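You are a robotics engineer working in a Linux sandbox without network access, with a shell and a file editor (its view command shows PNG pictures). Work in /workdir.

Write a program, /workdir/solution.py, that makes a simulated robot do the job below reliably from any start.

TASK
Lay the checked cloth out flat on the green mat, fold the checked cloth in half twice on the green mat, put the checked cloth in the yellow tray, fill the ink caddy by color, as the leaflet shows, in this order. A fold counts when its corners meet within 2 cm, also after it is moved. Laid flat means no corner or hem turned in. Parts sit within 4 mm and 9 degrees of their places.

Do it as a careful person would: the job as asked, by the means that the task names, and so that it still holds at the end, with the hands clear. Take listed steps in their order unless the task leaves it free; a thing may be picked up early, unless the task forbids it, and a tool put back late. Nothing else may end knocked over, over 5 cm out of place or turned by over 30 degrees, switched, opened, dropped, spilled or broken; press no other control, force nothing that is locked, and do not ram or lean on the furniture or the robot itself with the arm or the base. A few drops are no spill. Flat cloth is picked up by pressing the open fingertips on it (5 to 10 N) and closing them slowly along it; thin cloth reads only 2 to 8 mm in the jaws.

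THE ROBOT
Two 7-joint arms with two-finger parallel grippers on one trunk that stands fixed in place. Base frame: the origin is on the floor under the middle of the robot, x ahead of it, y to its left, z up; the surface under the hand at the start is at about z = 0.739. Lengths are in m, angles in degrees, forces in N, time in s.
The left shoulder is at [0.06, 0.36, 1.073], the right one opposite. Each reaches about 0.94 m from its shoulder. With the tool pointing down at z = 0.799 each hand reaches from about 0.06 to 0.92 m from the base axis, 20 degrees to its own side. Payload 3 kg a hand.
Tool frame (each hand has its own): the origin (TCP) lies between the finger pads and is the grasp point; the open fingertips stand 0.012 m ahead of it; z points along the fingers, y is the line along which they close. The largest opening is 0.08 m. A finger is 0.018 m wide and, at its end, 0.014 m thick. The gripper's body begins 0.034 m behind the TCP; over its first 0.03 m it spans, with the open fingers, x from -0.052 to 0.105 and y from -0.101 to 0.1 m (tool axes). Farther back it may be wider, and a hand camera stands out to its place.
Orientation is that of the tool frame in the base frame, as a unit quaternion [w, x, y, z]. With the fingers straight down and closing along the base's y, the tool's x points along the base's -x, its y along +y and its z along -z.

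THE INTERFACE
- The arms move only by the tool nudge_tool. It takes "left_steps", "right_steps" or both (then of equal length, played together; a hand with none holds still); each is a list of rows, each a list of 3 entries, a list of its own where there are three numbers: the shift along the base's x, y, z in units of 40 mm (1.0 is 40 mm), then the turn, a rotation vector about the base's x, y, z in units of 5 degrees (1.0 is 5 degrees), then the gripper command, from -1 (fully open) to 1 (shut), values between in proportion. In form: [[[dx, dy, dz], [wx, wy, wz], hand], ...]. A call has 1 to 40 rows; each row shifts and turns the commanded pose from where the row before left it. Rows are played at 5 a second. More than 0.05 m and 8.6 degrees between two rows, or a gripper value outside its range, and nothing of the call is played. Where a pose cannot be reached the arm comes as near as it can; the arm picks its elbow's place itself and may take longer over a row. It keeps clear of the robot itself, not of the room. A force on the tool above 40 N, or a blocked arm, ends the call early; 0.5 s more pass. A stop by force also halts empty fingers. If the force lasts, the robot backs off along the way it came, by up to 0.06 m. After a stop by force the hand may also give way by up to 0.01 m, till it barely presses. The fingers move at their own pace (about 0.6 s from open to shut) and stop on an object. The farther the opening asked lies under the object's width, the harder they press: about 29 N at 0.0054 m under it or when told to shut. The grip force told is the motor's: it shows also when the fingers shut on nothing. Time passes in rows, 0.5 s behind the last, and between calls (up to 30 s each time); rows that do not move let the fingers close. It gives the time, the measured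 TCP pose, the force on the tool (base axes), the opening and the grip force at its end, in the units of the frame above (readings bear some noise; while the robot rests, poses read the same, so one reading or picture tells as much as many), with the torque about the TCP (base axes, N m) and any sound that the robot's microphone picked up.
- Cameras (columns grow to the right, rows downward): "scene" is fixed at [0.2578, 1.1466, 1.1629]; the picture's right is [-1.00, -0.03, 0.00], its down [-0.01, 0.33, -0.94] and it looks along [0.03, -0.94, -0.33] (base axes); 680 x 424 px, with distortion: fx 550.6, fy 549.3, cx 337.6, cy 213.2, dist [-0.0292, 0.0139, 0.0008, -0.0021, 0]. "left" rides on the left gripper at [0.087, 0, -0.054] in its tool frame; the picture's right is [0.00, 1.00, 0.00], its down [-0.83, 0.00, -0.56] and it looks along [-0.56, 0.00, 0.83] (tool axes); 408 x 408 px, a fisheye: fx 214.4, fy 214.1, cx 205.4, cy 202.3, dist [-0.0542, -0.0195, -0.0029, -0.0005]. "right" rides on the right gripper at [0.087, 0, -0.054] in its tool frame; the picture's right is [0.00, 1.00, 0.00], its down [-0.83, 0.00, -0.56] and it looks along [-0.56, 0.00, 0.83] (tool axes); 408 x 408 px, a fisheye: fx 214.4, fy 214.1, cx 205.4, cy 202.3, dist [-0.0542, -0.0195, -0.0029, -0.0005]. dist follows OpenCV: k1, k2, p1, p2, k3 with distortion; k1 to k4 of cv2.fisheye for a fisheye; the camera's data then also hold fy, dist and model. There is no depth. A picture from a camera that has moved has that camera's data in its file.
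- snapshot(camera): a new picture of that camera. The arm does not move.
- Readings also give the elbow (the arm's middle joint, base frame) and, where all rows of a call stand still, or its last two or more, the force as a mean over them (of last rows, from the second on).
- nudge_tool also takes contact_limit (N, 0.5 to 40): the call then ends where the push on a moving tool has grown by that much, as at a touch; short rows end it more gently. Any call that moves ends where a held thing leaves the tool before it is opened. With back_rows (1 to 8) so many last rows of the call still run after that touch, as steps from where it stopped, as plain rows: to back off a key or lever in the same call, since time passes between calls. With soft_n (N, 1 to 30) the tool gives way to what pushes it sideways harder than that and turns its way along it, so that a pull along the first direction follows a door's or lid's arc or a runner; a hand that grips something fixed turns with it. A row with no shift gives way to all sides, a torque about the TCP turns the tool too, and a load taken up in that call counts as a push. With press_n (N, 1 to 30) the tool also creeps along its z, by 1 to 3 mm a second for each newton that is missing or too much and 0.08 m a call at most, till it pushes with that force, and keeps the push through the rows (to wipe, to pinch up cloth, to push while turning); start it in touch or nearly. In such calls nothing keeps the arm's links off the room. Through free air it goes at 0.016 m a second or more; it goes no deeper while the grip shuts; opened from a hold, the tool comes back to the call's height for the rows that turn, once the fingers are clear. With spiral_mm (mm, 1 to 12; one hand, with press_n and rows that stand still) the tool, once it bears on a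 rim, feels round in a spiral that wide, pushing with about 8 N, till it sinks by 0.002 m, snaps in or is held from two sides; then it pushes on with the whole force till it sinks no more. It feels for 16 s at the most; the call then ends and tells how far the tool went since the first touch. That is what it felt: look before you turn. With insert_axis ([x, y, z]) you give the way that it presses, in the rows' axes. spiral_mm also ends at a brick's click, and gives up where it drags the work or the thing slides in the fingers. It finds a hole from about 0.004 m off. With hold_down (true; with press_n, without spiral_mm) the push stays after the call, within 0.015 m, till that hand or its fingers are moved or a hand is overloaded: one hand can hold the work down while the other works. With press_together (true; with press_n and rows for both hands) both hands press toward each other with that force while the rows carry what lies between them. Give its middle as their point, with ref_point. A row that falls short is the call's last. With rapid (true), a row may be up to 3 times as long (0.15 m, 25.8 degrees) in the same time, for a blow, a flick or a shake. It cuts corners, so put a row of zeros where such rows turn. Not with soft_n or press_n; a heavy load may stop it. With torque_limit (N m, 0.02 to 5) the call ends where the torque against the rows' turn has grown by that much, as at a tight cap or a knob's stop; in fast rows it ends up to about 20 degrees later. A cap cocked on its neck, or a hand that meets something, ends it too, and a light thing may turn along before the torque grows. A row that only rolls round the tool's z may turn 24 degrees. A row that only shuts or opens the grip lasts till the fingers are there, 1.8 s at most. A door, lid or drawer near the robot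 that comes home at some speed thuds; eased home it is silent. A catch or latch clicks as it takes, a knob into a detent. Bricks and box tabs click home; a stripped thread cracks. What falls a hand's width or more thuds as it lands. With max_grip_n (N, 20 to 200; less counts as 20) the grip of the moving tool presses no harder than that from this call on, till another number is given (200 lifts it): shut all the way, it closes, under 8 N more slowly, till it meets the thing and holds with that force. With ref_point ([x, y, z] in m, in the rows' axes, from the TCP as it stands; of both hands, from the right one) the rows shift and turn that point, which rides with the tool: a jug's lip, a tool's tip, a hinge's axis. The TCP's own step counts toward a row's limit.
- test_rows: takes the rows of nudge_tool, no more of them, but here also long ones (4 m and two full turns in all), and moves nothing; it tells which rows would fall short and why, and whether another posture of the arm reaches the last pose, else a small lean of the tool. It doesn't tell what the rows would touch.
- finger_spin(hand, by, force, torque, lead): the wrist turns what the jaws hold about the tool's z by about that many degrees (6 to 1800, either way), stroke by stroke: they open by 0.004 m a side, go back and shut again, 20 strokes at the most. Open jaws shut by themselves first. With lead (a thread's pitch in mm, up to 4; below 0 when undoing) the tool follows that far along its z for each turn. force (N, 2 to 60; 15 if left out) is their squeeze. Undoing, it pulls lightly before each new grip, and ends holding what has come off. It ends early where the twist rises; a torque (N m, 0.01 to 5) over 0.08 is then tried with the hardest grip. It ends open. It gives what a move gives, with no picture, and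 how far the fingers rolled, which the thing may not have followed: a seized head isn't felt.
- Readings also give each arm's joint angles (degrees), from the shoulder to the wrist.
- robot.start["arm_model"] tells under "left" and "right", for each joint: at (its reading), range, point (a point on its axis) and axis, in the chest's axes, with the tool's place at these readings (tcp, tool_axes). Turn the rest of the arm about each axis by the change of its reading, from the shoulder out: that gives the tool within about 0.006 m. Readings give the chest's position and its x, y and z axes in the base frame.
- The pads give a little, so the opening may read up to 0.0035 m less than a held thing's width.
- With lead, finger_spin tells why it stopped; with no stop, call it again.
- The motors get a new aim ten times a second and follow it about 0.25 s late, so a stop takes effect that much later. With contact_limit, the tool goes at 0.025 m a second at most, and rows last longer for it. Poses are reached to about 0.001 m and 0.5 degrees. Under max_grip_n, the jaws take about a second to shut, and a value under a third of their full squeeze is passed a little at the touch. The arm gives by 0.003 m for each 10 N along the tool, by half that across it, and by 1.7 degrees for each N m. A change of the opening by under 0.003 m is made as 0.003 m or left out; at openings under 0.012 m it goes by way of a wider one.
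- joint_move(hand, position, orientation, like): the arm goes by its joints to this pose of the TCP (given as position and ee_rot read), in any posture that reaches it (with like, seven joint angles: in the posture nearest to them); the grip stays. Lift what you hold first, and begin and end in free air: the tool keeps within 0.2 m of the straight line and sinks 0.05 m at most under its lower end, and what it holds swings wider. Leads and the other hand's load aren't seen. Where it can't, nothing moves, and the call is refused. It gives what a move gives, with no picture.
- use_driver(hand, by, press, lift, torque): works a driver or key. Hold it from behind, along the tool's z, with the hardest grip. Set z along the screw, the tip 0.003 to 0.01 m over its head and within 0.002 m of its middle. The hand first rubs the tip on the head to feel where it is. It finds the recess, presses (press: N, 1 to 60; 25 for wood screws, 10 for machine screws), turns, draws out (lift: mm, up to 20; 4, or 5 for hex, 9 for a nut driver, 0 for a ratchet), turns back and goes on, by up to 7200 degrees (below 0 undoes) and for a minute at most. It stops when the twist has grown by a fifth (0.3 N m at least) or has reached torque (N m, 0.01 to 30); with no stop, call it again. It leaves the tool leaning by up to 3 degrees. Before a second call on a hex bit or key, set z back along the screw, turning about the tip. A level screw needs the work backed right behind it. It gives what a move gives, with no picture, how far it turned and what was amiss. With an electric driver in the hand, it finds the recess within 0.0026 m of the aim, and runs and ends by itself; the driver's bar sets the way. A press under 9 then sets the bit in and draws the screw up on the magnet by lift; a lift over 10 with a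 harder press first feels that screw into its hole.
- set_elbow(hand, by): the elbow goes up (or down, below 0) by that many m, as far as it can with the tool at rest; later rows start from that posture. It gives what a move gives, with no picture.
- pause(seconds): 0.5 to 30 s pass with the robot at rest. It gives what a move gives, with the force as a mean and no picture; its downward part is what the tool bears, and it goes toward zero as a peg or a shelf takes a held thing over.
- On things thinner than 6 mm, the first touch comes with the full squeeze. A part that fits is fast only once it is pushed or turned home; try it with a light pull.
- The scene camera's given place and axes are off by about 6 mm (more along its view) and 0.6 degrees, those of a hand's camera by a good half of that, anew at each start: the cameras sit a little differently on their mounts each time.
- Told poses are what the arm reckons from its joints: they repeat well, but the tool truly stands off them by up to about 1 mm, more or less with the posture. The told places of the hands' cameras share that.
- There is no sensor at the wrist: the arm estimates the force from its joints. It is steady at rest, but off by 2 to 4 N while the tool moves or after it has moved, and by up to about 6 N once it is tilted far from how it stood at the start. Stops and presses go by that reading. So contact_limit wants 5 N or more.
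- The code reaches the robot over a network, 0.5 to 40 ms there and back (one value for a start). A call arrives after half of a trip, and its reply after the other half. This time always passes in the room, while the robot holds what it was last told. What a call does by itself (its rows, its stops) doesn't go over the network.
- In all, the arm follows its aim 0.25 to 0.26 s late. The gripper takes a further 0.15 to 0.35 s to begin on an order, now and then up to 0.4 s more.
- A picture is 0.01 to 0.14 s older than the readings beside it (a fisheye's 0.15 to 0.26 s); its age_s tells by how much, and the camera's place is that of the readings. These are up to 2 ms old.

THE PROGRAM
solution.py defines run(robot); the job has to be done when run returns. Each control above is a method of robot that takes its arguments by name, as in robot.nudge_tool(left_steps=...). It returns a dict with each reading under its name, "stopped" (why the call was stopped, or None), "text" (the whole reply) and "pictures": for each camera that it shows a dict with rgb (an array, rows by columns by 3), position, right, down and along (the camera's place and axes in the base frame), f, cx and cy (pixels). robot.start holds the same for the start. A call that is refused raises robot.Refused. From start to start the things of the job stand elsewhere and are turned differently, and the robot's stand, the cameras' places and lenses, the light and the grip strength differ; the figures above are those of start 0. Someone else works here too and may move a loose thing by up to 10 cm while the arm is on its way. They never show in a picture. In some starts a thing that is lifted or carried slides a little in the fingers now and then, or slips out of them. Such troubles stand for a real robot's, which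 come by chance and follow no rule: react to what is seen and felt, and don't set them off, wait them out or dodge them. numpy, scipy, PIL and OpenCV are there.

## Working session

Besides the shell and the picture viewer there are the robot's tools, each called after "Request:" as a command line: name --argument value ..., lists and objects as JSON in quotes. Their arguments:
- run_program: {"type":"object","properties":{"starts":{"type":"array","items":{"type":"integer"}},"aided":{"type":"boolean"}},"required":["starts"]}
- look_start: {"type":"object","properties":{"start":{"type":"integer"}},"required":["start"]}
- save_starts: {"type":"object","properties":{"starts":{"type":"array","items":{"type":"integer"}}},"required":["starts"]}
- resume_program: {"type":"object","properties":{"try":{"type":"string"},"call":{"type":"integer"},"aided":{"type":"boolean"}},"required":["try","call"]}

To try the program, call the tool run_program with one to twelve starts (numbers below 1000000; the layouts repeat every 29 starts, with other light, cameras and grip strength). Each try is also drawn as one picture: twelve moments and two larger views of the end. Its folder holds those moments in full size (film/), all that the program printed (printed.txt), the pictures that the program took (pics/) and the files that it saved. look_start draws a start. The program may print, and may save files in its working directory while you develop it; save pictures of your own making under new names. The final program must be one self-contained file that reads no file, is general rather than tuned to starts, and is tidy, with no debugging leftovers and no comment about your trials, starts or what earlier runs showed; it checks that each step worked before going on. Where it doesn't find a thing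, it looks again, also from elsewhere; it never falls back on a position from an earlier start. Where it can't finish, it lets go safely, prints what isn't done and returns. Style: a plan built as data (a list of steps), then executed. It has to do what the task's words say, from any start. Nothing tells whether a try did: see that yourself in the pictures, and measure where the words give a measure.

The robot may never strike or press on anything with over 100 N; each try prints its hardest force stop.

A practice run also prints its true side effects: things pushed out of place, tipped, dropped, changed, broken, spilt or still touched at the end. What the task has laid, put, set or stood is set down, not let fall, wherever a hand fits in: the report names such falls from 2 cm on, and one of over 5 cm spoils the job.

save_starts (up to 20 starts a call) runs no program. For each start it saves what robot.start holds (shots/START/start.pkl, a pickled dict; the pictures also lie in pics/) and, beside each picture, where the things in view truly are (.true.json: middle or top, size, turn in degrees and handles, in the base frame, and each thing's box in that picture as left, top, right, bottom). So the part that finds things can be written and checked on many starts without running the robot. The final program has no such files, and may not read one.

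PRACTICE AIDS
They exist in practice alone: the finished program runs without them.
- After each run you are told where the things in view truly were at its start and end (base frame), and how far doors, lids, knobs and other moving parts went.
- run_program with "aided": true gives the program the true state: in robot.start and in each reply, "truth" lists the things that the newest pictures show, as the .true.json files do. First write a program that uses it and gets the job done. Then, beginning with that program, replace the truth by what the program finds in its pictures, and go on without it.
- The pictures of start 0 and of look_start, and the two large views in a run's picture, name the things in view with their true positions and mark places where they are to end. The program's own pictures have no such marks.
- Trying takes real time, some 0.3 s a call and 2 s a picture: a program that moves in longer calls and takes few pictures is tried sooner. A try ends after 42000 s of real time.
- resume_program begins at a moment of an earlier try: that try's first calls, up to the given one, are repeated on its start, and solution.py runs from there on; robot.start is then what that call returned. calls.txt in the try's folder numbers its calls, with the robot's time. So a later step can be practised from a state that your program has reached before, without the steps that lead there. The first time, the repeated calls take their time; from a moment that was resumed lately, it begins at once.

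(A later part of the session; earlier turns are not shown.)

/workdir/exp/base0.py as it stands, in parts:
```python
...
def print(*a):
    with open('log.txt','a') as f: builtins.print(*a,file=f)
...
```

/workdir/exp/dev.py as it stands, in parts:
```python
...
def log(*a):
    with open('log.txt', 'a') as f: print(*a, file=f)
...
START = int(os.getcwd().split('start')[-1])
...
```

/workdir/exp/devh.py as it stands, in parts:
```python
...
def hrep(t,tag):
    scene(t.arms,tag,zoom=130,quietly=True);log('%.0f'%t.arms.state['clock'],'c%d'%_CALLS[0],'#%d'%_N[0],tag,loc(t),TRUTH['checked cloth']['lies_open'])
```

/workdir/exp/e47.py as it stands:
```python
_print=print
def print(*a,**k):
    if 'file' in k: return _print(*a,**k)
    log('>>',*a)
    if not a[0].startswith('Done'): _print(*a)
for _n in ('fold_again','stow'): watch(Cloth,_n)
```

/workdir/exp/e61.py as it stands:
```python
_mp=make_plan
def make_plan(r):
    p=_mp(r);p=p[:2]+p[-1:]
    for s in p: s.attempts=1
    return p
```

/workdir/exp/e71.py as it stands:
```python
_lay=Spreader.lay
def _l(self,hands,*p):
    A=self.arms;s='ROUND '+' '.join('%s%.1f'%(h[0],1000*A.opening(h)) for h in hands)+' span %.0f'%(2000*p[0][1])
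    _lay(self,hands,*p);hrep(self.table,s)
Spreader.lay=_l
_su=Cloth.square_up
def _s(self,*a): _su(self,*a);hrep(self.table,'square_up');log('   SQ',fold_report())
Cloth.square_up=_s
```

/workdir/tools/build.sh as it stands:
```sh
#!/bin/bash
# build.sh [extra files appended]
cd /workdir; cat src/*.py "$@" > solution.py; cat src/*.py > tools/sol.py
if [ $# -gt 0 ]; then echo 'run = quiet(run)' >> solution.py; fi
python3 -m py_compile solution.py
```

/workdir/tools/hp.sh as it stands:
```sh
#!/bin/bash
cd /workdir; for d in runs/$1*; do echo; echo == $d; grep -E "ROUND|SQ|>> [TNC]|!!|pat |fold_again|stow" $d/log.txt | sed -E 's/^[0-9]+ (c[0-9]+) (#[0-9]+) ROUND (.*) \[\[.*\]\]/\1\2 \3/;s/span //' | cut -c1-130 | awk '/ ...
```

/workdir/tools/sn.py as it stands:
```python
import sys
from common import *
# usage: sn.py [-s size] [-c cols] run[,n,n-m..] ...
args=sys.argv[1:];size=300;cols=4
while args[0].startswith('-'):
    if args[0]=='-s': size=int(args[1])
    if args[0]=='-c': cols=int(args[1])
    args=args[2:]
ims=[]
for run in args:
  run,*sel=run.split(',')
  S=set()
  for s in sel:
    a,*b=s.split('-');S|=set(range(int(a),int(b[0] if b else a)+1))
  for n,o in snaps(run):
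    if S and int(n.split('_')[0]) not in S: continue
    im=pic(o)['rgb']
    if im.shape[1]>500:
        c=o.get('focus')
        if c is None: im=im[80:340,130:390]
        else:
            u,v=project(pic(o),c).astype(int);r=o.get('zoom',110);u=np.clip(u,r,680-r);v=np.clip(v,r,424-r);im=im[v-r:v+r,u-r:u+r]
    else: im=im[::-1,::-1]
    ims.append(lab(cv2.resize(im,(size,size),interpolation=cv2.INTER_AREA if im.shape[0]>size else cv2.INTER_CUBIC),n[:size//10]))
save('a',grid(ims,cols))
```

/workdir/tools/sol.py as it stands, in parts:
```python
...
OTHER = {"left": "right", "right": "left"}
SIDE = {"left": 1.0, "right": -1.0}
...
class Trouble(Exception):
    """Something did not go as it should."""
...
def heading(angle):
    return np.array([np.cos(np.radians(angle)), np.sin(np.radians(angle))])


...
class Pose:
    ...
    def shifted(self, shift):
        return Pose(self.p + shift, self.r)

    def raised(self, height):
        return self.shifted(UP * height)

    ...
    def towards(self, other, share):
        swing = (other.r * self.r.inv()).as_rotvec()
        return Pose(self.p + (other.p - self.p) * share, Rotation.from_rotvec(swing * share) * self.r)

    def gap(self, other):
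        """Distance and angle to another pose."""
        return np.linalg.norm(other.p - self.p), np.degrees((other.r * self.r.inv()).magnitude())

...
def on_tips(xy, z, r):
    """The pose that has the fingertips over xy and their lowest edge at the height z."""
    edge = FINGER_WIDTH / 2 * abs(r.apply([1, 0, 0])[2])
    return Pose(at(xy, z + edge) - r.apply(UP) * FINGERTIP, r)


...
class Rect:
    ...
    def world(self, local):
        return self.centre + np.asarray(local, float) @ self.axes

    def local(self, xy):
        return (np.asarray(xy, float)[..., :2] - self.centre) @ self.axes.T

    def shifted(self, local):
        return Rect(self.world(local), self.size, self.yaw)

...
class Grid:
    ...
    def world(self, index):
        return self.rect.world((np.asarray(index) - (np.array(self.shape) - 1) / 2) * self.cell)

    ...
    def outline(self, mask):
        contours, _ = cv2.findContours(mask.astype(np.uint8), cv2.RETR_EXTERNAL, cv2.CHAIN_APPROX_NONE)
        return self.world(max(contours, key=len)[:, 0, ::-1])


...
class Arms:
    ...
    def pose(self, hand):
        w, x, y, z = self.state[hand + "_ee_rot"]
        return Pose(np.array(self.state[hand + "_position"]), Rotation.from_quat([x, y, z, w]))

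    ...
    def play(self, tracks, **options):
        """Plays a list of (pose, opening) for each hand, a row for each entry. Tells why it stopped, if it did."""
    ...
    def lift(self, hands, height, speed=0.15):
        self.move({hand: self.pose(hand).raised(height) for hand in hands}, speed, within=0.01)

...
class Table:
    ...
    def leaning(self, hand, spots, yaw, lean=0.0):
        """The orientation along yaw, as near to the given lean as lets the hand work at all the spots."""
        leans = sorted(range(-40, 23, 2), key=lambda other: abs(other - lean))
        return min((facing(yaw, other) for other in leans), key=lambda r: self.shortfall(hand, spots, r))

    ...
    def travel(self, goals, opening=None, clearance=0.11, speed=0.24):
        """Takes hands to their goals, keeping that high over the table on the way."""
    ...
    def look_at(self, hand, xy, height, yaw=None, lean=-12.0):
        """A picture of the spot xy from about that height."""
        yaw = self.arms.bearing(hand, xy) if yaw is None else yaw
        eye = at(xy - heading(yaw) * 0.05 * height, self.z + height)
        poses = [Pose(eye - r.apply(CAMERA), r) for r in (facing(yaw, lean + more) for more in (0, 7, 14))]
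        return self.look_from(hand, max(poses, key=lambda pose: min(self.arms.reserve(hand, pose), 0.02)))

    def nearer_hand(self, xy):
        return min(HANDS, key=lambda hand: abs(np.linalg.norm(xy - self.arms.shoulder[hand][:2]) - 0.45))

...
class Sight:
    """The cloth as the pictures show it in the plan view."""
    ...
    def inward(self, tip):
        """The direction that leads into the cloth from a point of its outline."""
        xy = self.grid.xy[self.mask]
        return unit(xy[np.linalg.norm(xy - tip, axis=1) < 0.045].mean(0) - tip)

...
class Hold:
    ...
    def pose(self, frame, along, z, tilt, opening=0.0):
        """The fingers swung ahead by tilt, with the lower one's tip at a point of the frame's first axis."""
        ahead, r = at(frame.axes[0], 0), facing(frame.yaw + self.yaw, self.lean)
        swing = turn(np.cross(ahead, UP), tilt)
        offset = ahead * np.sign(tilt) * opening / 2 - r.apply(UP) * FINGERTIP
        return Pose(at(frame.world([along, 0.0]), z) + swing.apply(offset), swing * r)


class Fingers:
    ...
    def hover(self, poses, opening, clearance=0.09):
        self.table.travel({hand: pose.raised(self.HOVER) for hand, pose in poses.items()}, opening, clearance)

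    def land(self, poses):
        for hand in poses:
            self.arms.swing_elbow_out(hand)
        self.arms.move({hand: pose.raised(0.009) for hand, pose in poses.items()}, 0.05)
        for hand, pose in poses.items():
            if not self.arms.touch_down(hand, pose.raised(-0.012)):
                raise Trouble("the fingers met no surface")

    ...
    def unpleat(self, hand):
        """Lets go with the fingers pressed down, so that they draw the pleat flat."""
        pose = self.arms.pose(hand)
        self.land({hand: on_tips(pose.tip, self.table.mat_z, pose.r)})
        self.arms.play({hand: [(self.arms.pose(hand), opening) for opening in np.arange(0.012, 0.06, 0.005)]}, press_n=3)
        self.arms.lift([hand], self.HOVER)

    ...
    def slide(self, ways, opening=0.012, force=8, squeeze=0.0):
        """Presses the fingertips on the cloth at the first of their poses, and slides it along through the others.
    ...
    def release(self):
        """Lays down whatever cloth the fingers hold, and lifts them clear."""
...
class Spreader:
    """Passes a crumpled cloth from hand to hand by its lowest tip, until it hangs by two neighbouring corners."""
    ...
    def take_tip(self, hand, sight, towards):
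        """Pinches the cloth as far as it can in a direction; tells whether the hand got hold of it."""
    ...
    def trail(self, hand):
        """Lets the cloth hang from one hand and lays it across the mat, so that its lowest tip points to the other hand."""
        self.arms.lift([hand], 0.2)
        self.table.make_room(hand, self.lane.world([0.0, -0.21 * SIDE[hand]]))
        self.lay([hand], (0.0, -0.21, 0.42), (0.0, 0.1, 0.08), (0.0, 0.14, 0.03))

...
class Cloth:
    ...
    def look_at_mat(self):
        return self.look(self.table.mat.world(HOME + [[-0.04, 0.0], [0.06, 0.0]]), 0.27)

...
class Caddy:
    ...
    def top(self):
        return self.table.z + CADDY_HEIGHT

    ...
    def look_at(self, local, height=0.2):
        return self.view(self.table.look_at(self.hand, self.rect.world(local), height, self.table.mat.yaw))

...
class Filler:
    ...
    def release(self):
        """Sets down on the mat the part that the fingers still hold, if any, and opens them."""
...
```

```bash
cd /workdir/tools && ls ../runs/150_start33 | grep snap | sed -n 40,66p | sed 's/snap//;s/.pkl//' | paste -sd' '; python3 sn.py -s 400 -c 4 150_start33,44,48,49,51,52,53,56,57; sed -n '/SQ/,/fold_again/p' ../runs/150_start33/log.txt | cut -c1-140
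```

```text
040_r_look_at_mat.look 041_r_look_at_mat.look 042_s_slide 043_r_look_at_mat.look 044_r_look_at_mat.look 045_s_slide 046_s_square_up 047_r_look_at_mat.look 048_r_look_at_mat.look 049_r_look_at_mat.look 050_r_look_at_mat.look 051_l_attempt.fold_once 052_r_attempt.fold_once 053_s_pinch 054_s_let_go 055_s_pat 056_r_look_at_folded.look 057_r_look_at_folded.look 058_r_look_at_folded.look 059_r_look_at_folded.look 060_s_slide 061_l_over_edge.look 062_s_take_overhang 063_l_fold_again._t 064_s_fold_again 065_l_look_at_folded.look 066_l_stow.find_tray
   SQ sides [296, 297, 301, 297]
   sight [47, 48] at [5,30] size [300,298] yaw 0.7 area 1.00 gaps [1,3,5,1]
>> Done: lay the cloth out flat on the mat
   sight [49, 50] at [6,30] size [301,300] yaw 0.8 area 1.01 gaps [1,3,5,2]
   sight [51] at [5,34] size [296,277] yaw 1.2 area 0.78 gaps [0,2,50,70]
   sight [52] at [7,15] size [299,266] yaw 0.2 area 0.78 gaps [65,46,5,1]
408 c230 #53 pinch 2.2 2.2 sides [294, 260, 300, 239] top 40 0.83
420 c236 #54 let_go HALF [[-7,-13,-5],[19,-18,1]] top 21 0.51
438 c243 #55 pat HALF [[-7,-13,-5],[18,-18,1]] top 12 0.52
   sight [56, 57] at [-57,32] size [149,295] yaw 0.8 area 0.49 gaps [12,4,5,4]
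>> Done: fold the cloth in half
   hold left -90 0 0.09 -26
   sight [58, 59] at [-57,32] size [149,294] yaw 0.6 area 0.49 gaps [13,4,4,4]
465 c259 #60 slide HALF [[-3,5,-16],[-17,-20,1]] top 11 0.51
   sight [61] at [-59,96] size [254,146] yaw 3.5 area 0.42 gaps [3,6,0,9]
   follow [0,10] 4.0
487 c273 #62 take_overhang 2.6 HALF [[-11,5,3],[-17,-20,1]] top 25 0.5
   tilt 30
499 c278 #64 fold_again ALL4 79 [[59,-46,-2],[42,-66,-1],[62,-49,3]] x686 top 22 0.26
```

View /workdir/v/a.png

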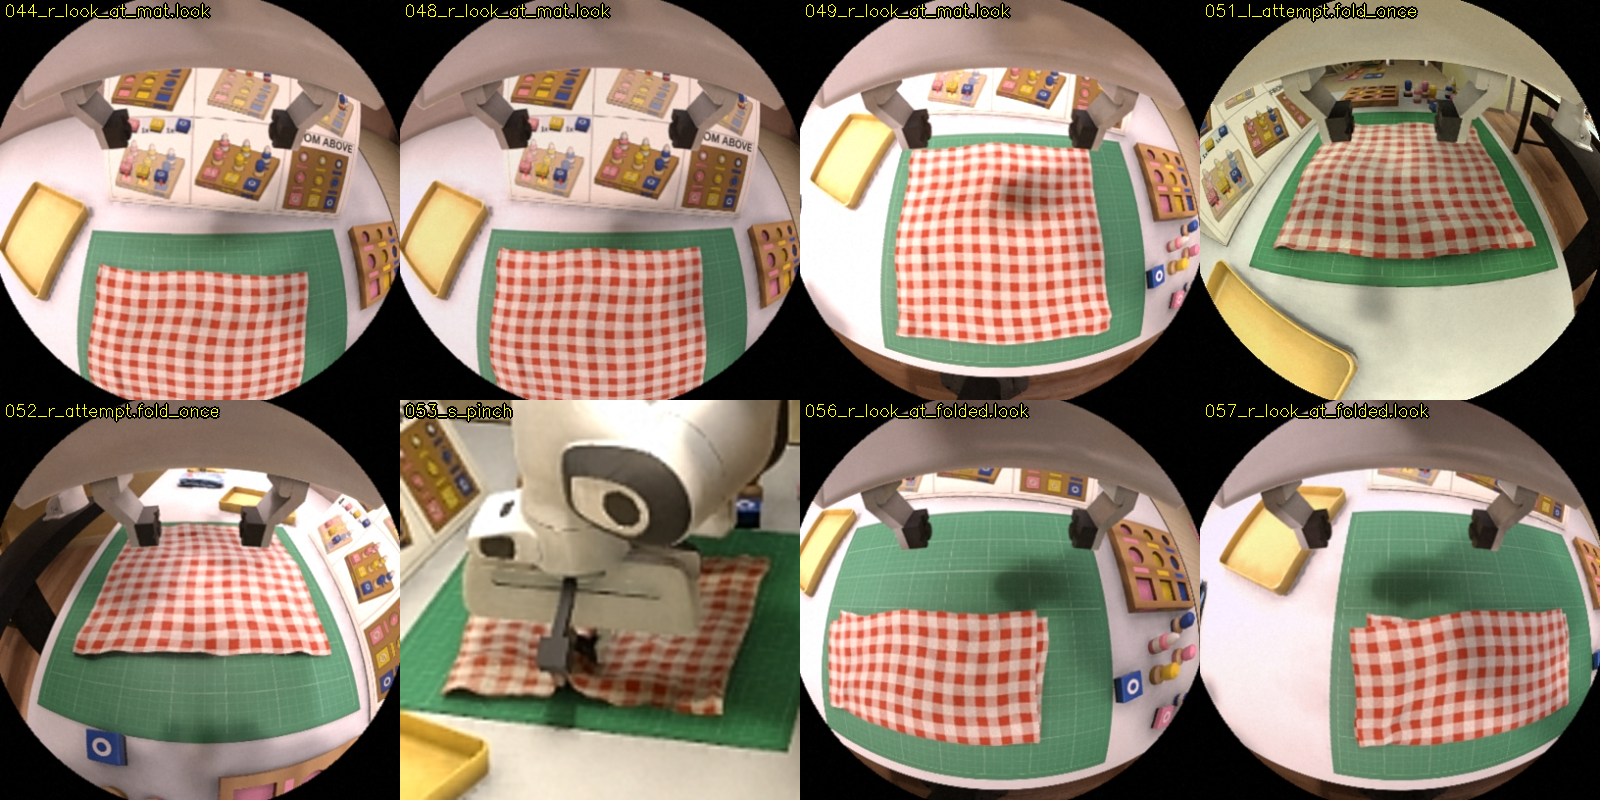

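```bash
cd /workdir && cat > exp/e83.py <<'EOF'
FORCE=[4,7][START//29%2]
def stroke(self, sight, angle):
    """Holds one tip of the cloth down and strokes across it from there, which turns out the folds on top."""
    table, fingers, arms, lane = self.table, self.fingers, self.arms, self.lane
    ahead = heading(angle)
    hand = "left" if ahead[1] > 0 else "right"
    holder = OTHER[hand]
    tip = sight.outline[np.argmin(lane.local(sight.outline) @ ahead)]
    spot = lane.local(tip + 0.02 * sight.inward(tip))
    middle = lane.local(sight.middle)
    shift = -middle - ahead * max(0.12 + (spot - middle) @ ahead, 0)
    shift -= ahead * max(shift @ ahead, 0)
    pin = np.clip(spot + shift, [-0.15, -0.2], [0.12, 0.17])
    start = middle + shift
    start[1] = pin[1] + SIDE[hand] * 0.085
    start[0] = pin[0] + (start[0] - pin[0]) * min(1, 0.085 / max(abs((middle + shift - pin)[1]), 0.01))
    end = np.clip(middle + shift + ahead * 0.22, [-0.16, -0.2], [0.12, 0.19])
    def way(h, *spots):
        r = table.leaning(h, lane.world(spots), lane.yaw - 90 * SIDE[h], 16)
        return [on_tips(xy, table.mat_z, r) for xy in lane.world(spots)]
    first, last = way(holder, spot, pin)
    table.travel({holder: first.shifted([0, 0, 0.11]), hand: way(hand, start)[0].shifted([0, SIDE[hand] * (0.05 + max(0, (spot - pin)[1] * SIDE[hand])), 0.11])}, 0.012)
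    fingers.hover({holder: first}, 0.012); fingers.land({holder: first})
    sunk = arms.pose(holder).p[2] - first.p[2]
    arms.play({holder: [(first.towards(last, s).raised(sunk), 0.012) for s in np.r_[0, np.linspace(0, 1, int(first.gap(last)[0] / 0.012) + 4)]]}, press_n=10, insert_axis=[0,0,-1])
    arms.play({holder: [(arms.pose(holder), 0.012)] * 3}, press_n=18, insert_axis=[0,0,-1])
    fingers.slide({hand: way(hand, start, end)}, 0.03, FORCE)
    arms.lift([holder], 0.05)
def spread(self, sight, look_at_mat):
    table, fingers, lane = self.table, self.fingers, self.lane
    hand = table.nearer_hand(sight.middle)
    self.take_tip(hand, sight, [0, SIDE[hand]]); self.trail(hand); fingers.unpleat(hand)
    for angle in (-90, 90, -45, 135, -135, 45) * 3:
        h = 'left' if angle < 0 else 'right'
        sight = Sight(table, [table.look_at(h, lane.world([0.0, 0.05 * SIDE[h]]), 0.3, lane.yaw - 90 * SIDE[h])], 0.006)
        try: stroke(self, sight, angle)
        except Trouble as e: log('>> T', e); fingers.release()
        hrep(table, 'ROUND %d' % angle)
    look_at_mat()
    raise Trouble('end')
Spreader.spread = spread
EOF
tools/build.sh exp/dev.py exp/devh.py exp/devc.py exp/e47.py exp/e71.py exp/e61.py exp/e83.py
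```

```text
(no output)
```

Request:
run_program --starts '[4,15,20,33]' --aided true

```text
start 4: the program ran to its end; ended at 443 s after 274 calls; force stops 2, the hardest at 40 N; side effects: ink cloth on the floor; picture: runs/158_start4/film.png
truly, at the start (base frame, m): checked cloth middle [0.459, 0.283, 0.761], its own corners [[0.43, 0.4, 0.743], [0.415, 0.201, 0.745], [0.528, 0.315, 0.743], [0.445, 0.331, 0.752]], 25% lying open; green mat top [0.61, -0.038, 0.744], turned -83.0 degrees; yellow tray top [0.729, 0.317, 0.746], turned -102.0 degrees; pink ink cube middle [0.5, -0.355, 0.753], turned -6.0 degrees; pink dauber middle [0.592, -0.385, 0.768], turned -74.0 degrees; pink ink refill middle [0.61, -0.32, 0.772], turned -174.0 degrees; yellow ink cube middle [0.474, -0.425, 0.753], turned 15.0 degrees; yellow dauber middle [0.569, -0.329, 0.768], turned -80.0 degrees; yellow ink refill middle [0.499, -0.478, 0.772], turned 162.0 degrees; blue ink cube middle [0.558, -0.269, 0.753], turned 104.0 degrees; blue dauber middle [0.641, -0.384, 0.768], turned 95.0 degrees; blue ink refill middle [0.518, -0.402, 0.772], turned 6.0 degrees; oak ink caddy middle [0.744, -0.349, 0.753], turned -83.0 degrees; yellow tray middle [0.729, 0.317, 0.756], turned -102.0 degrees; folded blue baby t-shirt middle [0.537, 0.552, 0.771]; folded blue baby t-shirt middle [0.532, 0.546, 0.752]
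truly, at the end (base frame, m): checked cloth middle [0.428, -0.234, 0.016], its own corners [[0.37, -0.126, 0.024], [0.49, -0.08, 0.003], [0.451, -0.342, 0.005], [0.479, -0.354, 0.037]], 37% lying open; green mat top [0.61, -0.038, 0.744], turned -83.0 degrees; yellow tray top [0.729, 0.317, 0.746], turned -102.0 degrees; pink ink cube middle [0.5, -0.355, 0.753], turned -6.0 degrees; pink dauber middle [0.592, -0.385, 0.768], turned -74.0 degrees; pink ink refill middle [0.573, -0.304, 0.753], turned 37.0 degrees; yellow ink cube middle [0.474, -0.425, 0.753], turned 15.0 degrees; yellow dauber middle [0.561, -0.33, 0.768], turned -81.0 degrees; yellow ink refill middle [0.499, -0.478, 0.772], turned 162.0 degrees; blue ink cube middle [0.541, -0.304, 0.753], turned 105.0 degrees; blue dauber middle [0.641, -0.385, 0.768], turned 95.0 degrees; blue ink refill middle [0.518, -0.402, 0.772], turned 6.0 degrees; folded blue baby t-shirt middle [0.537, 0.552, 0.771]; folded blue baby t-shirt middle [0.532, 0.546, 0.752]; yellow tray middle [0.729, 0.317, 0.756], turned -102.0 degrees
Trouble: the cloth is not to be seen
Trouble: the cloth is not to be seen
Not done: lay the cloth out flat on the mat

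start 15: the program ran to its end; ended at 618 s after 388 calls; force stops 0; side effects: none; picture: runs/158_start15/film.png
truly, at the start (base frame, m): checked cloth middle [0.547, 0.201, 0.765], its own corners [[0.527, 0.331, 0.75], [0.519, 0.13, 0.749], [0.642, 0.208, 0.747], [0.578, 0.262, 0.747]], 26% lying open; green mat top [0.688, -0.1, 0.749], turned -86.0 degrees; yellow tray top [0.824, 0.239, 0.751], turned -95.0 degrees; pink ink cube middle [0.557, -0.442, 0.757], turned 174.0 degrees; pink dauber middle [0.677, -0.5, 0.773], turned -111.0 degrees; pink ink refill middle [0.663, -0.362, 0.777], turned -86.0 degrees; yellow ink cube middle [0.575, -0.513, 0.757], turned -66.0 degrees; yellow dauber middle [0.609, -0.378, 0.773], turned -64.0 degrees; yellow ink refill middle [0.675, -0.407, 0.777], turned -60.0 degrees; blue ink cube middle [0.546, -0.364, 0.757], turned -92.0 degrees; blue dauber middle [0.627, -0.434, 0.773], turned -62.0 degrees; blue ink refill middle [0.638, -0.322, 0.777], turned -125.0 degrees; yellow tray middle [0.824, 0.239, 0.761], turned -95.0 degrees
truly, at the end (base frame, m): checked cloth middle [0.791, 0.07, 0.756], its own corners [[0.958, 0.104, 0.747], [0.766, 0.015, 0.749], [0.661, -0.036, 0.749], [0.863, -0.062, 0.751]], 47% lying open; green mat top [0.688, -0.1, 0.749], turned -86.0 degrees; yellow tray top [0.81, 0.253, 0.751], turned -100.0 degrees; pink ink cube middle [0.557, -0.442, 0.757], turned 174.0 degrees; pink dauber middle [0.677, -0.5, 0.773], turned -111.0 degrees; pink ink refill middle [0.659, -0.392, 0.757], turned 155.0 degrees; yellow ink cube middle [0.575, -0.513, 0.757], turned -66.0 degrees; yellow dauber middle [0.614, -0.381, 0.773], turned -68.0 degrees; yellow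 ink refill middle [0.699, -0.377, 0.757], turned -36.0 degrees; blue ink cube middle [0.54, -0.379, 0.757], turned -112.0 degrees; blue dauber middle [0.617, -0.45, 0.773], turned -64.0 degrees; blue ink refill middle [0.632, -0.363, 0.777], turned -120.0 degrees; folded blue baby t-shirt middle [0.645, 0.493, 0.775]; folded blue baby t-shirt middle [0.64, 0.486, 0.756]
Trouble: end
Not done: lay the cloth out flat on the mat

start 20: the program ran to its end; ended at 479 s after 279 calls; force stops 0; side effects: none; picture: runs/158_start20/film.png
truly, at the start (base frame, m): checked cloth middle [0.365, -0.148, 0.772], its own corners [[0.359, -0.089, 0.749], [0.354, -0.134, 0.746], [0.391, -0.185, 0.747], [0.411, -0.096, 0.746]], 22% lying open; green mat top [0.472, -0.456, 0.747], turned -86.0 degrees; yellow tray top [0.594, -0.098, 0.749], turned -84.0 degrees; pink ink cube middle [0.314, -0.757, 0.756], turned 128.0 degrees; pink dauber middle [0.401, -0.723, 0.771], turned -113.0 degrees; pink ink refill middle [0.326, -0.813, 0.775], turned 95.0 degrees; yellow ink cube middle [0.376, -0.866, 0.756], turned -80.0 degrees; yellow dauber middle [0.467, -0.869, 0.771], turned 129.0 degrees; yellow ink refill middle [0.474, -0.804, 0.775], turned 166.0 degrees; blue ink cube middle [0.314, -0.697, 0.756], turned 89.0 degrees; blue dauber middle [0.461, -0.751, 0.771], turned -101.0 degrees; blue ink refill middle [0.33, -0.9, 0.775], turned 113.0 degrees; folded blue baby t-shirt middle [0.429, 0.137, 0.774]; folded blue baby t-shirt middle [0.424, 0.13, 0.755]; oak ink caddy middle [0.589, -0.774, 0.756], turned -86.0 degrees; ink caddy leaflet middle [0.809, -0.489, 0.878], turned -95.0 degrees
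truly, at the end (base frame, m): checked cloth middle [0.408, -0.511, 0.756], its own corners [[0.35, -0.368, 0.75], [0.333, -0.505, 0.748], [0.45, -0.549, 0.749], [0.393, -0.423, 0.748]], 37% lying open; green mat top [0.472, -0.456, 0.747], turned -86.0 degrees; yellow tray top [0.594, -0.098, 0.749], turned -84.0 degrees; pink ink cube middle [0.314, -0.757, 0.756], turned 128.0 degrees; pink dauber middle [0.399, -0.722, 0.771], turned -110.0 degrees; pink ink refill middle [0.326, -0.813, 0.775], turned 95.0 degrees; yellow ink cube middle [0.376, -0.866, 0.756], turned -80.0 degrees; yellow dauber middle [0.467, -0.869, 0.771], turned 129.0 degrees; yellow ink refill middle [0.474, -0.804, 0.775], turned 166.0 degrees; blue ink cube middle [0.314, -0.697, 0.756], turned 89.0 degrees; blue dauber middle [0.461, -0.751, 0.771], turned -101.0 degrees; blue ink refill middle [0.33, -0.9, 0.775], turned 113.0 degrees; folded blue baby t-shirt middle [0.429, 0.137, 0.774]; folded blue baby t-shirt middle [0.424, 0.13, 0.755]; oak ink caddy middle [0.589, -0.774, 0.756], turned -86.0 degrees
Trouble: end
Not done: lay the cloth out flat on the mat

start 33: the program ran to its end; ended at 472 s after 285 calls; force stops 2, the hardest at 44 N; side effects: ink cloth on the floor; picture: runs/158_start33/film.png
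truly, at the start (base frame, m): checked cloth middle [0.459, 0.283, 0.761], its own corners [[0.43, 0.4, 0.743], [0.415, 0.201, 0.745], [0.528, 0.315, 0.743], [0.445, 0.331, 0.752]], 25% lying open; green mat top [0.61, -0.038, 0.744], turned -83.0 degrees; yellow tray top [0.729, 0.317, 0.746], turned -102.0 degrees; pink ink cube middle [0.5, -0.355, 0.753], turned -6.0 degrees; pink dauber middle [0.592, -0.385, 0.768], turned -74.0 degrees; pink ink refill middle [0.61, -0.32, 0.772], turned -174.0 degrees; yellow ink cube middle [0.474, -0.425, 0.753], turned 15.0 degrees; yellow dauber middle [0.569, -0.329, 0.768], turned -80.0 degrees; yellow ink refill middle [0.499, -0.478, 0.772], turned 162.0 degrees; blue ink cube middle [0.558, -0.269, 0.753], turned 104.0 degrees; blue dauber middle [0.641, -0.384, 0.768], turned 95.0 degrees; blue ink refill middle [0.518, -0.402, 0.772], turned 6.0 degrees; oak ink caddy middle [0.744, -0.349, 0.753], turned -83.0 degrees; yellow tray middle [0.729, 0.317, 0.756], turned -102.0 degrees; ink caddy leaflet middle [0.929, -0.032, 0.875], turned -89.0 degrees
truly, at the end (base frame, m): checked cloth middle [0.397, -0.088, 0.015], its own corners [[0.427, -0.132, 0.003], [0.409, -0.225, 0.003], [0.342, 0.001, 0.003], [0.455, -0.054, 0.026]], 26% lying open; green mat top [0.61, -0.038, 0.744], turned -83.0 degrees; yellow tray top [0.729, 0.317, 0.746], turned -102.0 degrees; pink ink cube middle [0.5, -0.355, 0.753], turned -6.0 degrees; pink dauber middle [0.592, -0.385, 0.768], turned -74.0 degrees; pink ink refill middle [0.61, -0.321, 0.772], turned -174.0 degrees; yellow ink cube middle [0.474, -0.425, 0.753], turned 15.0 degrees; yellow dauber middle [0.569, -0.329, 0.768], turned -80.0 degrees; yellow ink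 refill middle [0.499, -0.478, 0.772], turned 162.0 degrees; blue ink cube middle [0.558, -0.273, 0.753], turned 103.0 degrees; blue dauber middle [0.641, -0.384, 0.768], turned 95.0 degrees; blue ink refill middle [0.518, -0.402, 0.772], turned 6.0 degrees; folded blue baby t-shirt middle [0.537, 0.552, 0.771]; folded blue baby t-shirt middle [0.532, 0.546, 0.752]; yellow tray middle [0.729, 0.317, 0.756], turned -102.0 degrees
Trouble: the cloth is not to be seen
Trouble: the cloth is not to be seen
Not done: lay the cloth out flat on the mat
```

```bash
cd /workdir; tools/hp.sh 158 | grep -v "Not done" | cut -c1-500; ls runs/158_start4 | grep spread | sed 's/snap//;s/_.*//' | paste -sd,
```

```text
== runs/158_start15
c46#14 l4.0 -420 0.34 | c70#18 -90 0.3 | c91#21 90 0.43 | c112#24 -45 0.46 |    !! 204.2 travel.move.glide right hand out of reach, approached as far as the arm can: row 2 (row 2: the arm is stretched; short
   !! 205.2 travel.move.glide right hand out of reach, approached as far as the arm can: row 2 (row 2: the arm is stretched; short
   !! 205.9 travel.move.glide right hand out of reach, approached as far as the arm can: row 1 (row 1: the arm is stretched; short
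>> T a hand cannot reach its goal
c126#26 135 0.46 | c145#29 -135 0.38 |    !! 264.0 travel.move.glide left hand out of reach, approached as far as the arm can: row 3 (row 3: the arm would meet the other
   !! 264.7 travel.move.glide left hand out of reach, approached as far as the arm can: row 1 (row 1: the arm would meet the other
   !! 265.4 travel.move.glide left hand out of reach, approached as far as the arm can: row 1 (row 1: the arm would meet the other
>> T a hand cannot reach its goal
c165#32 45 0.38 | c184#35 -90 0.35 | c205#38 90 0.48 | c226#41 -45 0.48 |    !! 386.4 travel.move.glide right hand out of reach, approached as far as the arm can: row 1 (row 1: the arm is stretched; short
   !! 387.4 travel.move.glide right hand out of reach, approached as far as the arm can: row 2 (row 2: the arm is stretched; short
   !! 388.2 travel.move.glide right hand out of reach, approached as far as the arm can: row 1 (row 1: the arm is stretched; short
>> T a hand cannot reach its goal
c240#43 135 0.48 |    !! 408.4 land.touch_down.glide left hand out of reach, approached as far as the arm can: row 1 (row 1: the arm is stretched; sh
>> T the fingers met no surface
c252#45 -135 0.48 |    !! 431.1 travel.move.glide left hand out of reach, approached as far as the arm can: row 2 (row 2: the arm would meet the other
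   !! 431.9 travel.move.glide left hand out of reach, approached as far as the arm can: row 1 (row 1: the arm would meet the other
   !! 432.6 travel.move.glide left hand out of reach, approached as far as the arm can: row 1 (row 1: the arm would meet the other
>> T a hand cannot reach its goal
   !! 433.1 lift.move.glide stopped in row 1 (left hand): the arm was blocked (arm near the other arm); the commanded pose is now 
   !! 435.0 lift.move.glide stopped in row 4 (left hand): the arm was blocked (arm near the other arm); the commanded pose is now 
c270#48 45 0.48 |    !! 453.9 travel.move.glide left hand out of reach, approached as far as the arm can: row 2 (row 2: joint 3 at its end (1 is at 
   !! 455.2 travel.move.glide left hand out of reach, approached as far as the arm can: row 3 (row 3: joint 3 at its end (1 is at 
   !! 456.2 travel.move.glide left hand out of reach, approached as far as the arm can: row 1 (row 1: joint 3 at its end (1 is at 
   !! 457.2 land.move.glide left hand out of reach, approached as far as the arm can: row 2 (row 2: joint 3 at its end (1 is at th
   !! 458.1 land.move.glide left hand out of reach, approached as far as the arm can: row 1 (row 1: joint 3 at its end (1 is at th
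   !! 458.8 land.move.glide left hand out of reach, approached as far as the arm can: row 1 (row 1: joint 3 at its end (1 is at th
>> T a hand cannot reach its goal
c285#50 -90 0.48 | c304#53 90 0.45 | c325#56 -45 0.48 |    !! 543.0 land.touch_down.glide right hand out of reach, approached as far as the arm can: row 4 (row 4: the arm is stretched; s
>> T the fingers met no surface
c339#58 135 0.48 |    !! 558.8 travel.move.glide left hand out of reach, approached as far as the arm can: row 17 (row 17: the arm is stretched; shor
   !! 559.7 travel.move.glide left hand out of reach, approached as far as the arm can: row 1 (row 1: the arm is stretched; short 
   !! 560.8 travel.move.glide left hand out of reach, approached as far as the arm can: row 1 (row 1: the arm is stretched; short 
   !! 566.2 travel.move.glide left hand out of reach, approached as far as the arm can: row 8 (row 8: the arm is stretched; short 
   !! 566.9 travel.move.glide left hand out of reach, approached as far as the arm can: row 1 (row 1: the arm is stretched; short 
   !! 567.6 travel.move.glide left hand out of reach, approached as far as the arm can: row 1 (row 1: the arm is stretched; short 
   !! 568.5 travel.move.glide left hand out of reach, approached as far as the arm can: row 1 (row 1: the arm is stretched; short 
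   !! 569.6 travel.move.glide left hand out of reach, approached as far as the arm can: row 1 (row 1: the arm is stretched; short 
   !! 570.6 travel.move.glide left hand out of reach, approached as far as the arm can: row 1 (row 1: the arm is stretched; short 
>> T a hand cannot reach its goal
c357#60 -135 0.48 | c376#63 45 0.47 | >> Trouble: end

== runs/158_start20
c43#14 r3.6 -420 0.21 | c70#18 -90 0.25 |    !! 135.6 travel.move.glide left hand out of reach, approached as far as the arm can: row 17 (row 17: the arm is stretched; shor
   !! 136.5 travel.move.glide left hand out of reach, approached as far as the arm can: row 1 (row 1: the arm is stretched; short 
   !! 137.2 travel.move.glide left hand out of reach, approached as far as the arm can: row 1 (row 1: the arm is stretched; short 
>> T a hand cannot reach its goal
c79#20 90 0.25 |    !! 155.8 travel.move.glide left hand out of reach, approached as far as the arm can: row 17 (row 17: the arm is stretched; shor
   !! 156.6 travel.move.glide left hand out of reach, approached as far as the arm can: row 1 (row 1: the arm is stretched; short 
   !! 157.4 travel.move.glide left hand out of reach, approached as far as the arm can: row 1 (row 1: the arm is stretched; short 
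>> T a hand cannot reach its goal
c90#22 -45 0.25 |    !! 168.2 travel.move.glide left hand out of reach, approached as far as the arm can: row 16 (row 16: the arm is stretched; shor
   !! 168.9 travel.move.glide left hand out of reach, approached as far as the arm can: row 1 (row 1: the arm is stretched; short 
   !! 169.7 travel.move.glide left hand out of reach, approached as far as the arm can: row 1 (row 1: the arm is stretched; short 
>> T a hand cannot reach its goal
c97#24 135 0.25 |    !! 188.5 travel.move.glide left hand out of reach, approached as far as the arm can: row 16 (row 16: the arm is stretched; shor
   !! 189.5 travel.move.glide left hand out of reach, approached as far as the arm can: row 1 (row 1: the arm is stretched; short 
   !! 190.2 travel.move.glide left hand out of reach, approached as far as the arm can: row 1 (row 1: the arm is stretched; short 
>> T a hand cannot reach its goal
c108#26 -135 0.25 |    !! 216.5 travel.move.glide left hand out of reach, approached as far as the arm can: row 9 (row 9: the arm is stretched; short 
   !! 217.2 travel.move.glide left hand out of reach, approached as far as the arm can: row 1 (row 1: the arm is stretched; short 
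   !! 217.9 travel.move.glide left hand out of reach, approached as far as the arm can: row 1 (row 1: the arm is stretched; short 
>> T a hand cannot reach its goal
c127#29 45 0.33 |    !! 236.4 travel.move.glide left hand out of reach, approached as far as the arm can: row 20 (row 20: the arm is stretched; shor
   !! 237.3 travel.move.glide left hand out of reach, approached as far as the arm can: row 1 (row 1: the arm is stretched; short 
   !! 238.1 travel.move.glide left hand out of reach, approached as far as the arm can: row 1 (row 1: the arm is stretched; short 
>> T a hand cannot reach its goal
c136#31 -90 0.33 |    !! 248.9 travel.move.glide left hand out of reach, approached as far as the arm can: row 17 (row 17: the arm is stretched; shor
   !! 249.6 travel.move.glide left hand out of reach, approached as far as the arm can: row 1 (row 1: the arm is stretched; short 
   !! 250.3 travel.move.glide left hand out of reach, approached as far as the arm can: row 1 (row 1: the arm is stretched; short 
>> T a hand cannot reach its goal
c143#33 90 0.33 |    !! 268.9 travel.move.glide left hand out of reach, approached as far as the arm can: row 17 (row 17: the arm would meet the oth
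   !! 269.7 travel.move.glide left hand out of reach, approached as far as the arm can: row 2 (row 2: the arm is stretched; short 
   !! 270.4 travel.move.glide left hand out of reach, approached as far as the arm can: row 1 (row 1: the arm would meet the other
>> T a hand cannot reach its goal
c154#35 -45 0.33 |    !! 281.7 travel.move.glide left hand out of reach, approached as far as the arm can: row 17 (row 17: the arm is stretched; shor
   !! 282.4 travel.move.glide left hand out of reach, approached as far as the arm can: row 1 (row 1: the arm is stretched; short 
   !! 283.1 travel.move.glide left hand out of reach, approached as far as the arm can: row 1 (row 1: the arm is stretched; short 
>> T a hand cannot reach its goal
c161#37 135 0.33 |    !! 302.3 travel.move.glide left hand out of reach, approached as far as the arm can: row 20 (row 20: the arm is stretched; shor
   !! 303.0 travel.move.glide left hand out of reach, approached as far as the arm can: row 1 (row 1: the arm is stretched; short 
   !! 303.8 travel.move.glide left hand out of reach, approached as far as the arm can: row 1 (row 1: the arm is stretched; short 
>> T a hand cannot reach its goal
c172#39 -135 0.33 |    !! 328.1 travel.move.glide left hand out of reach, approached as far as the arm can: row 8 (row 8: the arm is stretched; short 
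   !! 328.8 travel.move.glide left hand out of reach, approached as far as the arm can: row 1 (row 1: the arm is stretched; short 
   !! 329.5 travel.move.glide left hand out of reach, approached as far as the arm can: row 1 (row 1: the arm is stretched; short 
>> T a hand cannot reach its goal
c191#42 45 0.33 |    !! 347.8 travel.move.glide left hand out of reach, approached as far as the arm can: row 20 (row 20: the arm is stretched; shor
   !! 348.6 travel.move.glide left hand out of reach, approached as far as the arm can: row 1 (row 1: the arm is stretched; short 
   !! 349.3 travel.move.glide left hand out of reach, approached as far as the arm can: row 1 (row 1: the arm is stretched; short 
>> T a hand cannot reach its goal
c200#44 -90 0.33 |    !! 360.1 travel.move.glide left hand out of reach, approached as far as the arm can: row 17 (row 17: the arm is stretched; shor
   !! 360.8 travel.move.glide left hand out of reach, approached as far as the arm can: row 1 (row 1: the arm is stretched; short 
   !! 361.5 travel.move.glide left hand out of reach, approached as far as the arm can: row 1 (row 1: the arm is stretched; short 
>> T a hand cannot reach its goal
c207#46 90 0.33 |    !! 380.6 travel.move.glide left hand out of reach, approached as far as the arm can: row 19 (row 19: the arm would meet the oth
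   !! 381.3 travel.move.glide stopped in row 1 (left hand): the arm was blocked (arm near the other arm); the commanded pose is no
   !! 382.0 travel.move.glide stopped in row 1 (left hand): the arm was blocked (arm near the other arm); the commanded pose is no
>> T a hand cannot reach its goal
c218#48 -45 0.33 |    !! 408.2 travel.move.glide left hand out of reach, approached as far as the arm can: row 8 (row 8: the arm is stretched; short 
   !! 408.9 travel.move.glide left hand out of reach, approached as far as the arm can: row 1 (row 1: the arm is stretched; short 
   !! 409.8 travel.move.glide left hand out of reach, approached as far as the arm can: row 1 (row 1: the arm is stretched; short 
>> T a hand cannot reach its goal
c237#51 135 0.35 |    !! 432.0 travel.move.glide left hand out of reach, approached as far as the arm can: row 19 (row 19: the arm is stretched; shor
   !! 432.7 travel.move.glide left hand out of reach, approached as far as the arm can: row 1 (row 1: the arm is stretched; short 
   !! 433.6 travel.move.glide left hand out of reach, approached as far as the arm can: row 1 (row 1: the arm is stretched; short 
>> T a hand cannot reach its goal
c248#53 -135 0.35 |    !! 457.9 stroke._w.slide left hand out of reach, approached as far as the arm can: row 1 (row 1: the arm is stretched; short by
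c267#56 45 0.37 | >> Trouble: end

== runs/158_start33
c44#14 l4.8 -420 0.29 | c68#18 -90 0.28 |    !! 147.3 land.move.glide stopped in row 2 (right hand): the force on the tool passed its limit at 44 N (the readings are from a
>> T a hand met something on its way
c83#20 90 0.28 | c102#23 -45 0.34 | c123#26 135 0.38 | c144#29 -135 0.32 |    !! 276.3 travel.move.glide left hand out of reach, approached as far as the arm can: row 2 (row 2: the arm would meet the other
   !! 277.0 travel.move.glide left hand out of reach, approached as far as the arm can: row 1 (row 1: the arm would meet the other
   !! 277.7 travel.move.glide left hand out of reach, approached as far as the arm can: row 1 (row 1: the arm would meet the other
>> T a hand cannot reach its goal
c165#32 45 0.28 |    !! 307.8 stroke._w.slide stopped in row 8 (right hand): the force on the tool passed its limit at 40 N (the readings are from a
c184#35 -90 0.49 |    !! 330.7 travel.move.glide left hand out of reach, approached as far as the arm can: row 3 (row 3: the arm would meet the other
   !! 331.4 travel.move.glide left hand out of reach, approached as far as the arm can: row 1 (row 1: the arm would meet the other
c206#38 90 0.51 | c228#41 -45 0.72 | c254#44 135 0.53 | c275#47 -135 0.26 | >> Trouble: the cloth is not to be seen
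>> Trouble: the cloth is not to be seen

== runs/158_start4
c45#14 l4.6 -420 0.32 | c69#18 -90 0.31 |    !! 147.9 travel.move.glide left hand out of reach, approached as far as the arm can: row 4 (row 4: the arm would meet the other
c93#21 90 0.48 | c114#24 -45 0.39 |    !! 203.2 travel.move.glide stopped in row 4 (right hand): the force on the tool passed its limit at 40 N (the readings are from
>> T a hand met something on its way
c124#26 135 0.39 |    !! 222.7 land.move.glide left hand out of reach, approached as far as the arm can: row 1 (row 1: the arm is stretched; short by
   !! 223.4 land.move.glide left hand out of reach, approached as far as the arm can: row 1 (row 1: the arm is stretched; short by
   !! 224.1 land.move.glide left hand out of reach, approached as far as the arm can: row 1 (row 1: the arm is stretched; short by
>> T a hand cannot reach its goal
c137#28 -135 0.39 |    !! 254.5 stroke._w.slide stopped in row 14 (left hand): the force on the tool passed its limit at 40 N (the readings are from a
c156#31 45 0.49 | c177#34 -90 0.39 | c198#37 90 0.71 | c219#40 -45 0.71 | c243#43 135 0.75 | c264#46 -135 0.37 | >> Trouble: the cloth is not to be seen
>> Trouble: the cloth is not to be seen
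016,019,022,025,027,029,032,035,038,041,044,047
```

```bash
cd /workdir && cat > tools/hp.py <<'EOF'
import sys,re,glob,collections
for d in sorted(glob.glob('/workdir/runs/%s*'%sys.argv[1])):
    out=[];bad=collections.Counter()
    for l in open(d+'/log.txt'):
        l=l.rstrip()
        if m:=re.match(r'\d+ (c\d+) (#\d+) ROUND (.*) \[\[.*\]\] (\S+)',l): out.append('%s%s %s %s'%(m[1],m[2],m[3].replace('span ',''),m[4][1:]))
        elif m:=re.match(r'\s+!! \S+ (\S+) (.*)',l):
            k=re.search(r'stretched|other arm|the oth|joint \d|passed its limit|blocked|left the tool',m[2]);bad[m[1].split('.')[0]+':'+(k[0] if k else m[2][:25])]+=1
        elif re.match(r'>> [TC]',l): out.append(l[3:50])
        elif 'SQ' in l: out.append(l.strip())
        elif m:=re.match(r'\d+ (c\d+) (#\d+) (pat|fold_again|stow) (.*?)( x-?\d+)? top',l): out.append(' '.join(m.groups()[:4]))
    print(d.split('/')[-1],'|'.join(out),dict(bad) or '')
EOF
cd tools; python3 sn.py -s 300 -c 6 158_start4,16,19,22,25,27,29,32,35,38,41,44,47 158_start15,16,19,22,25,30,33,36,39,42,54,57,64
```

```text
(no output)
```

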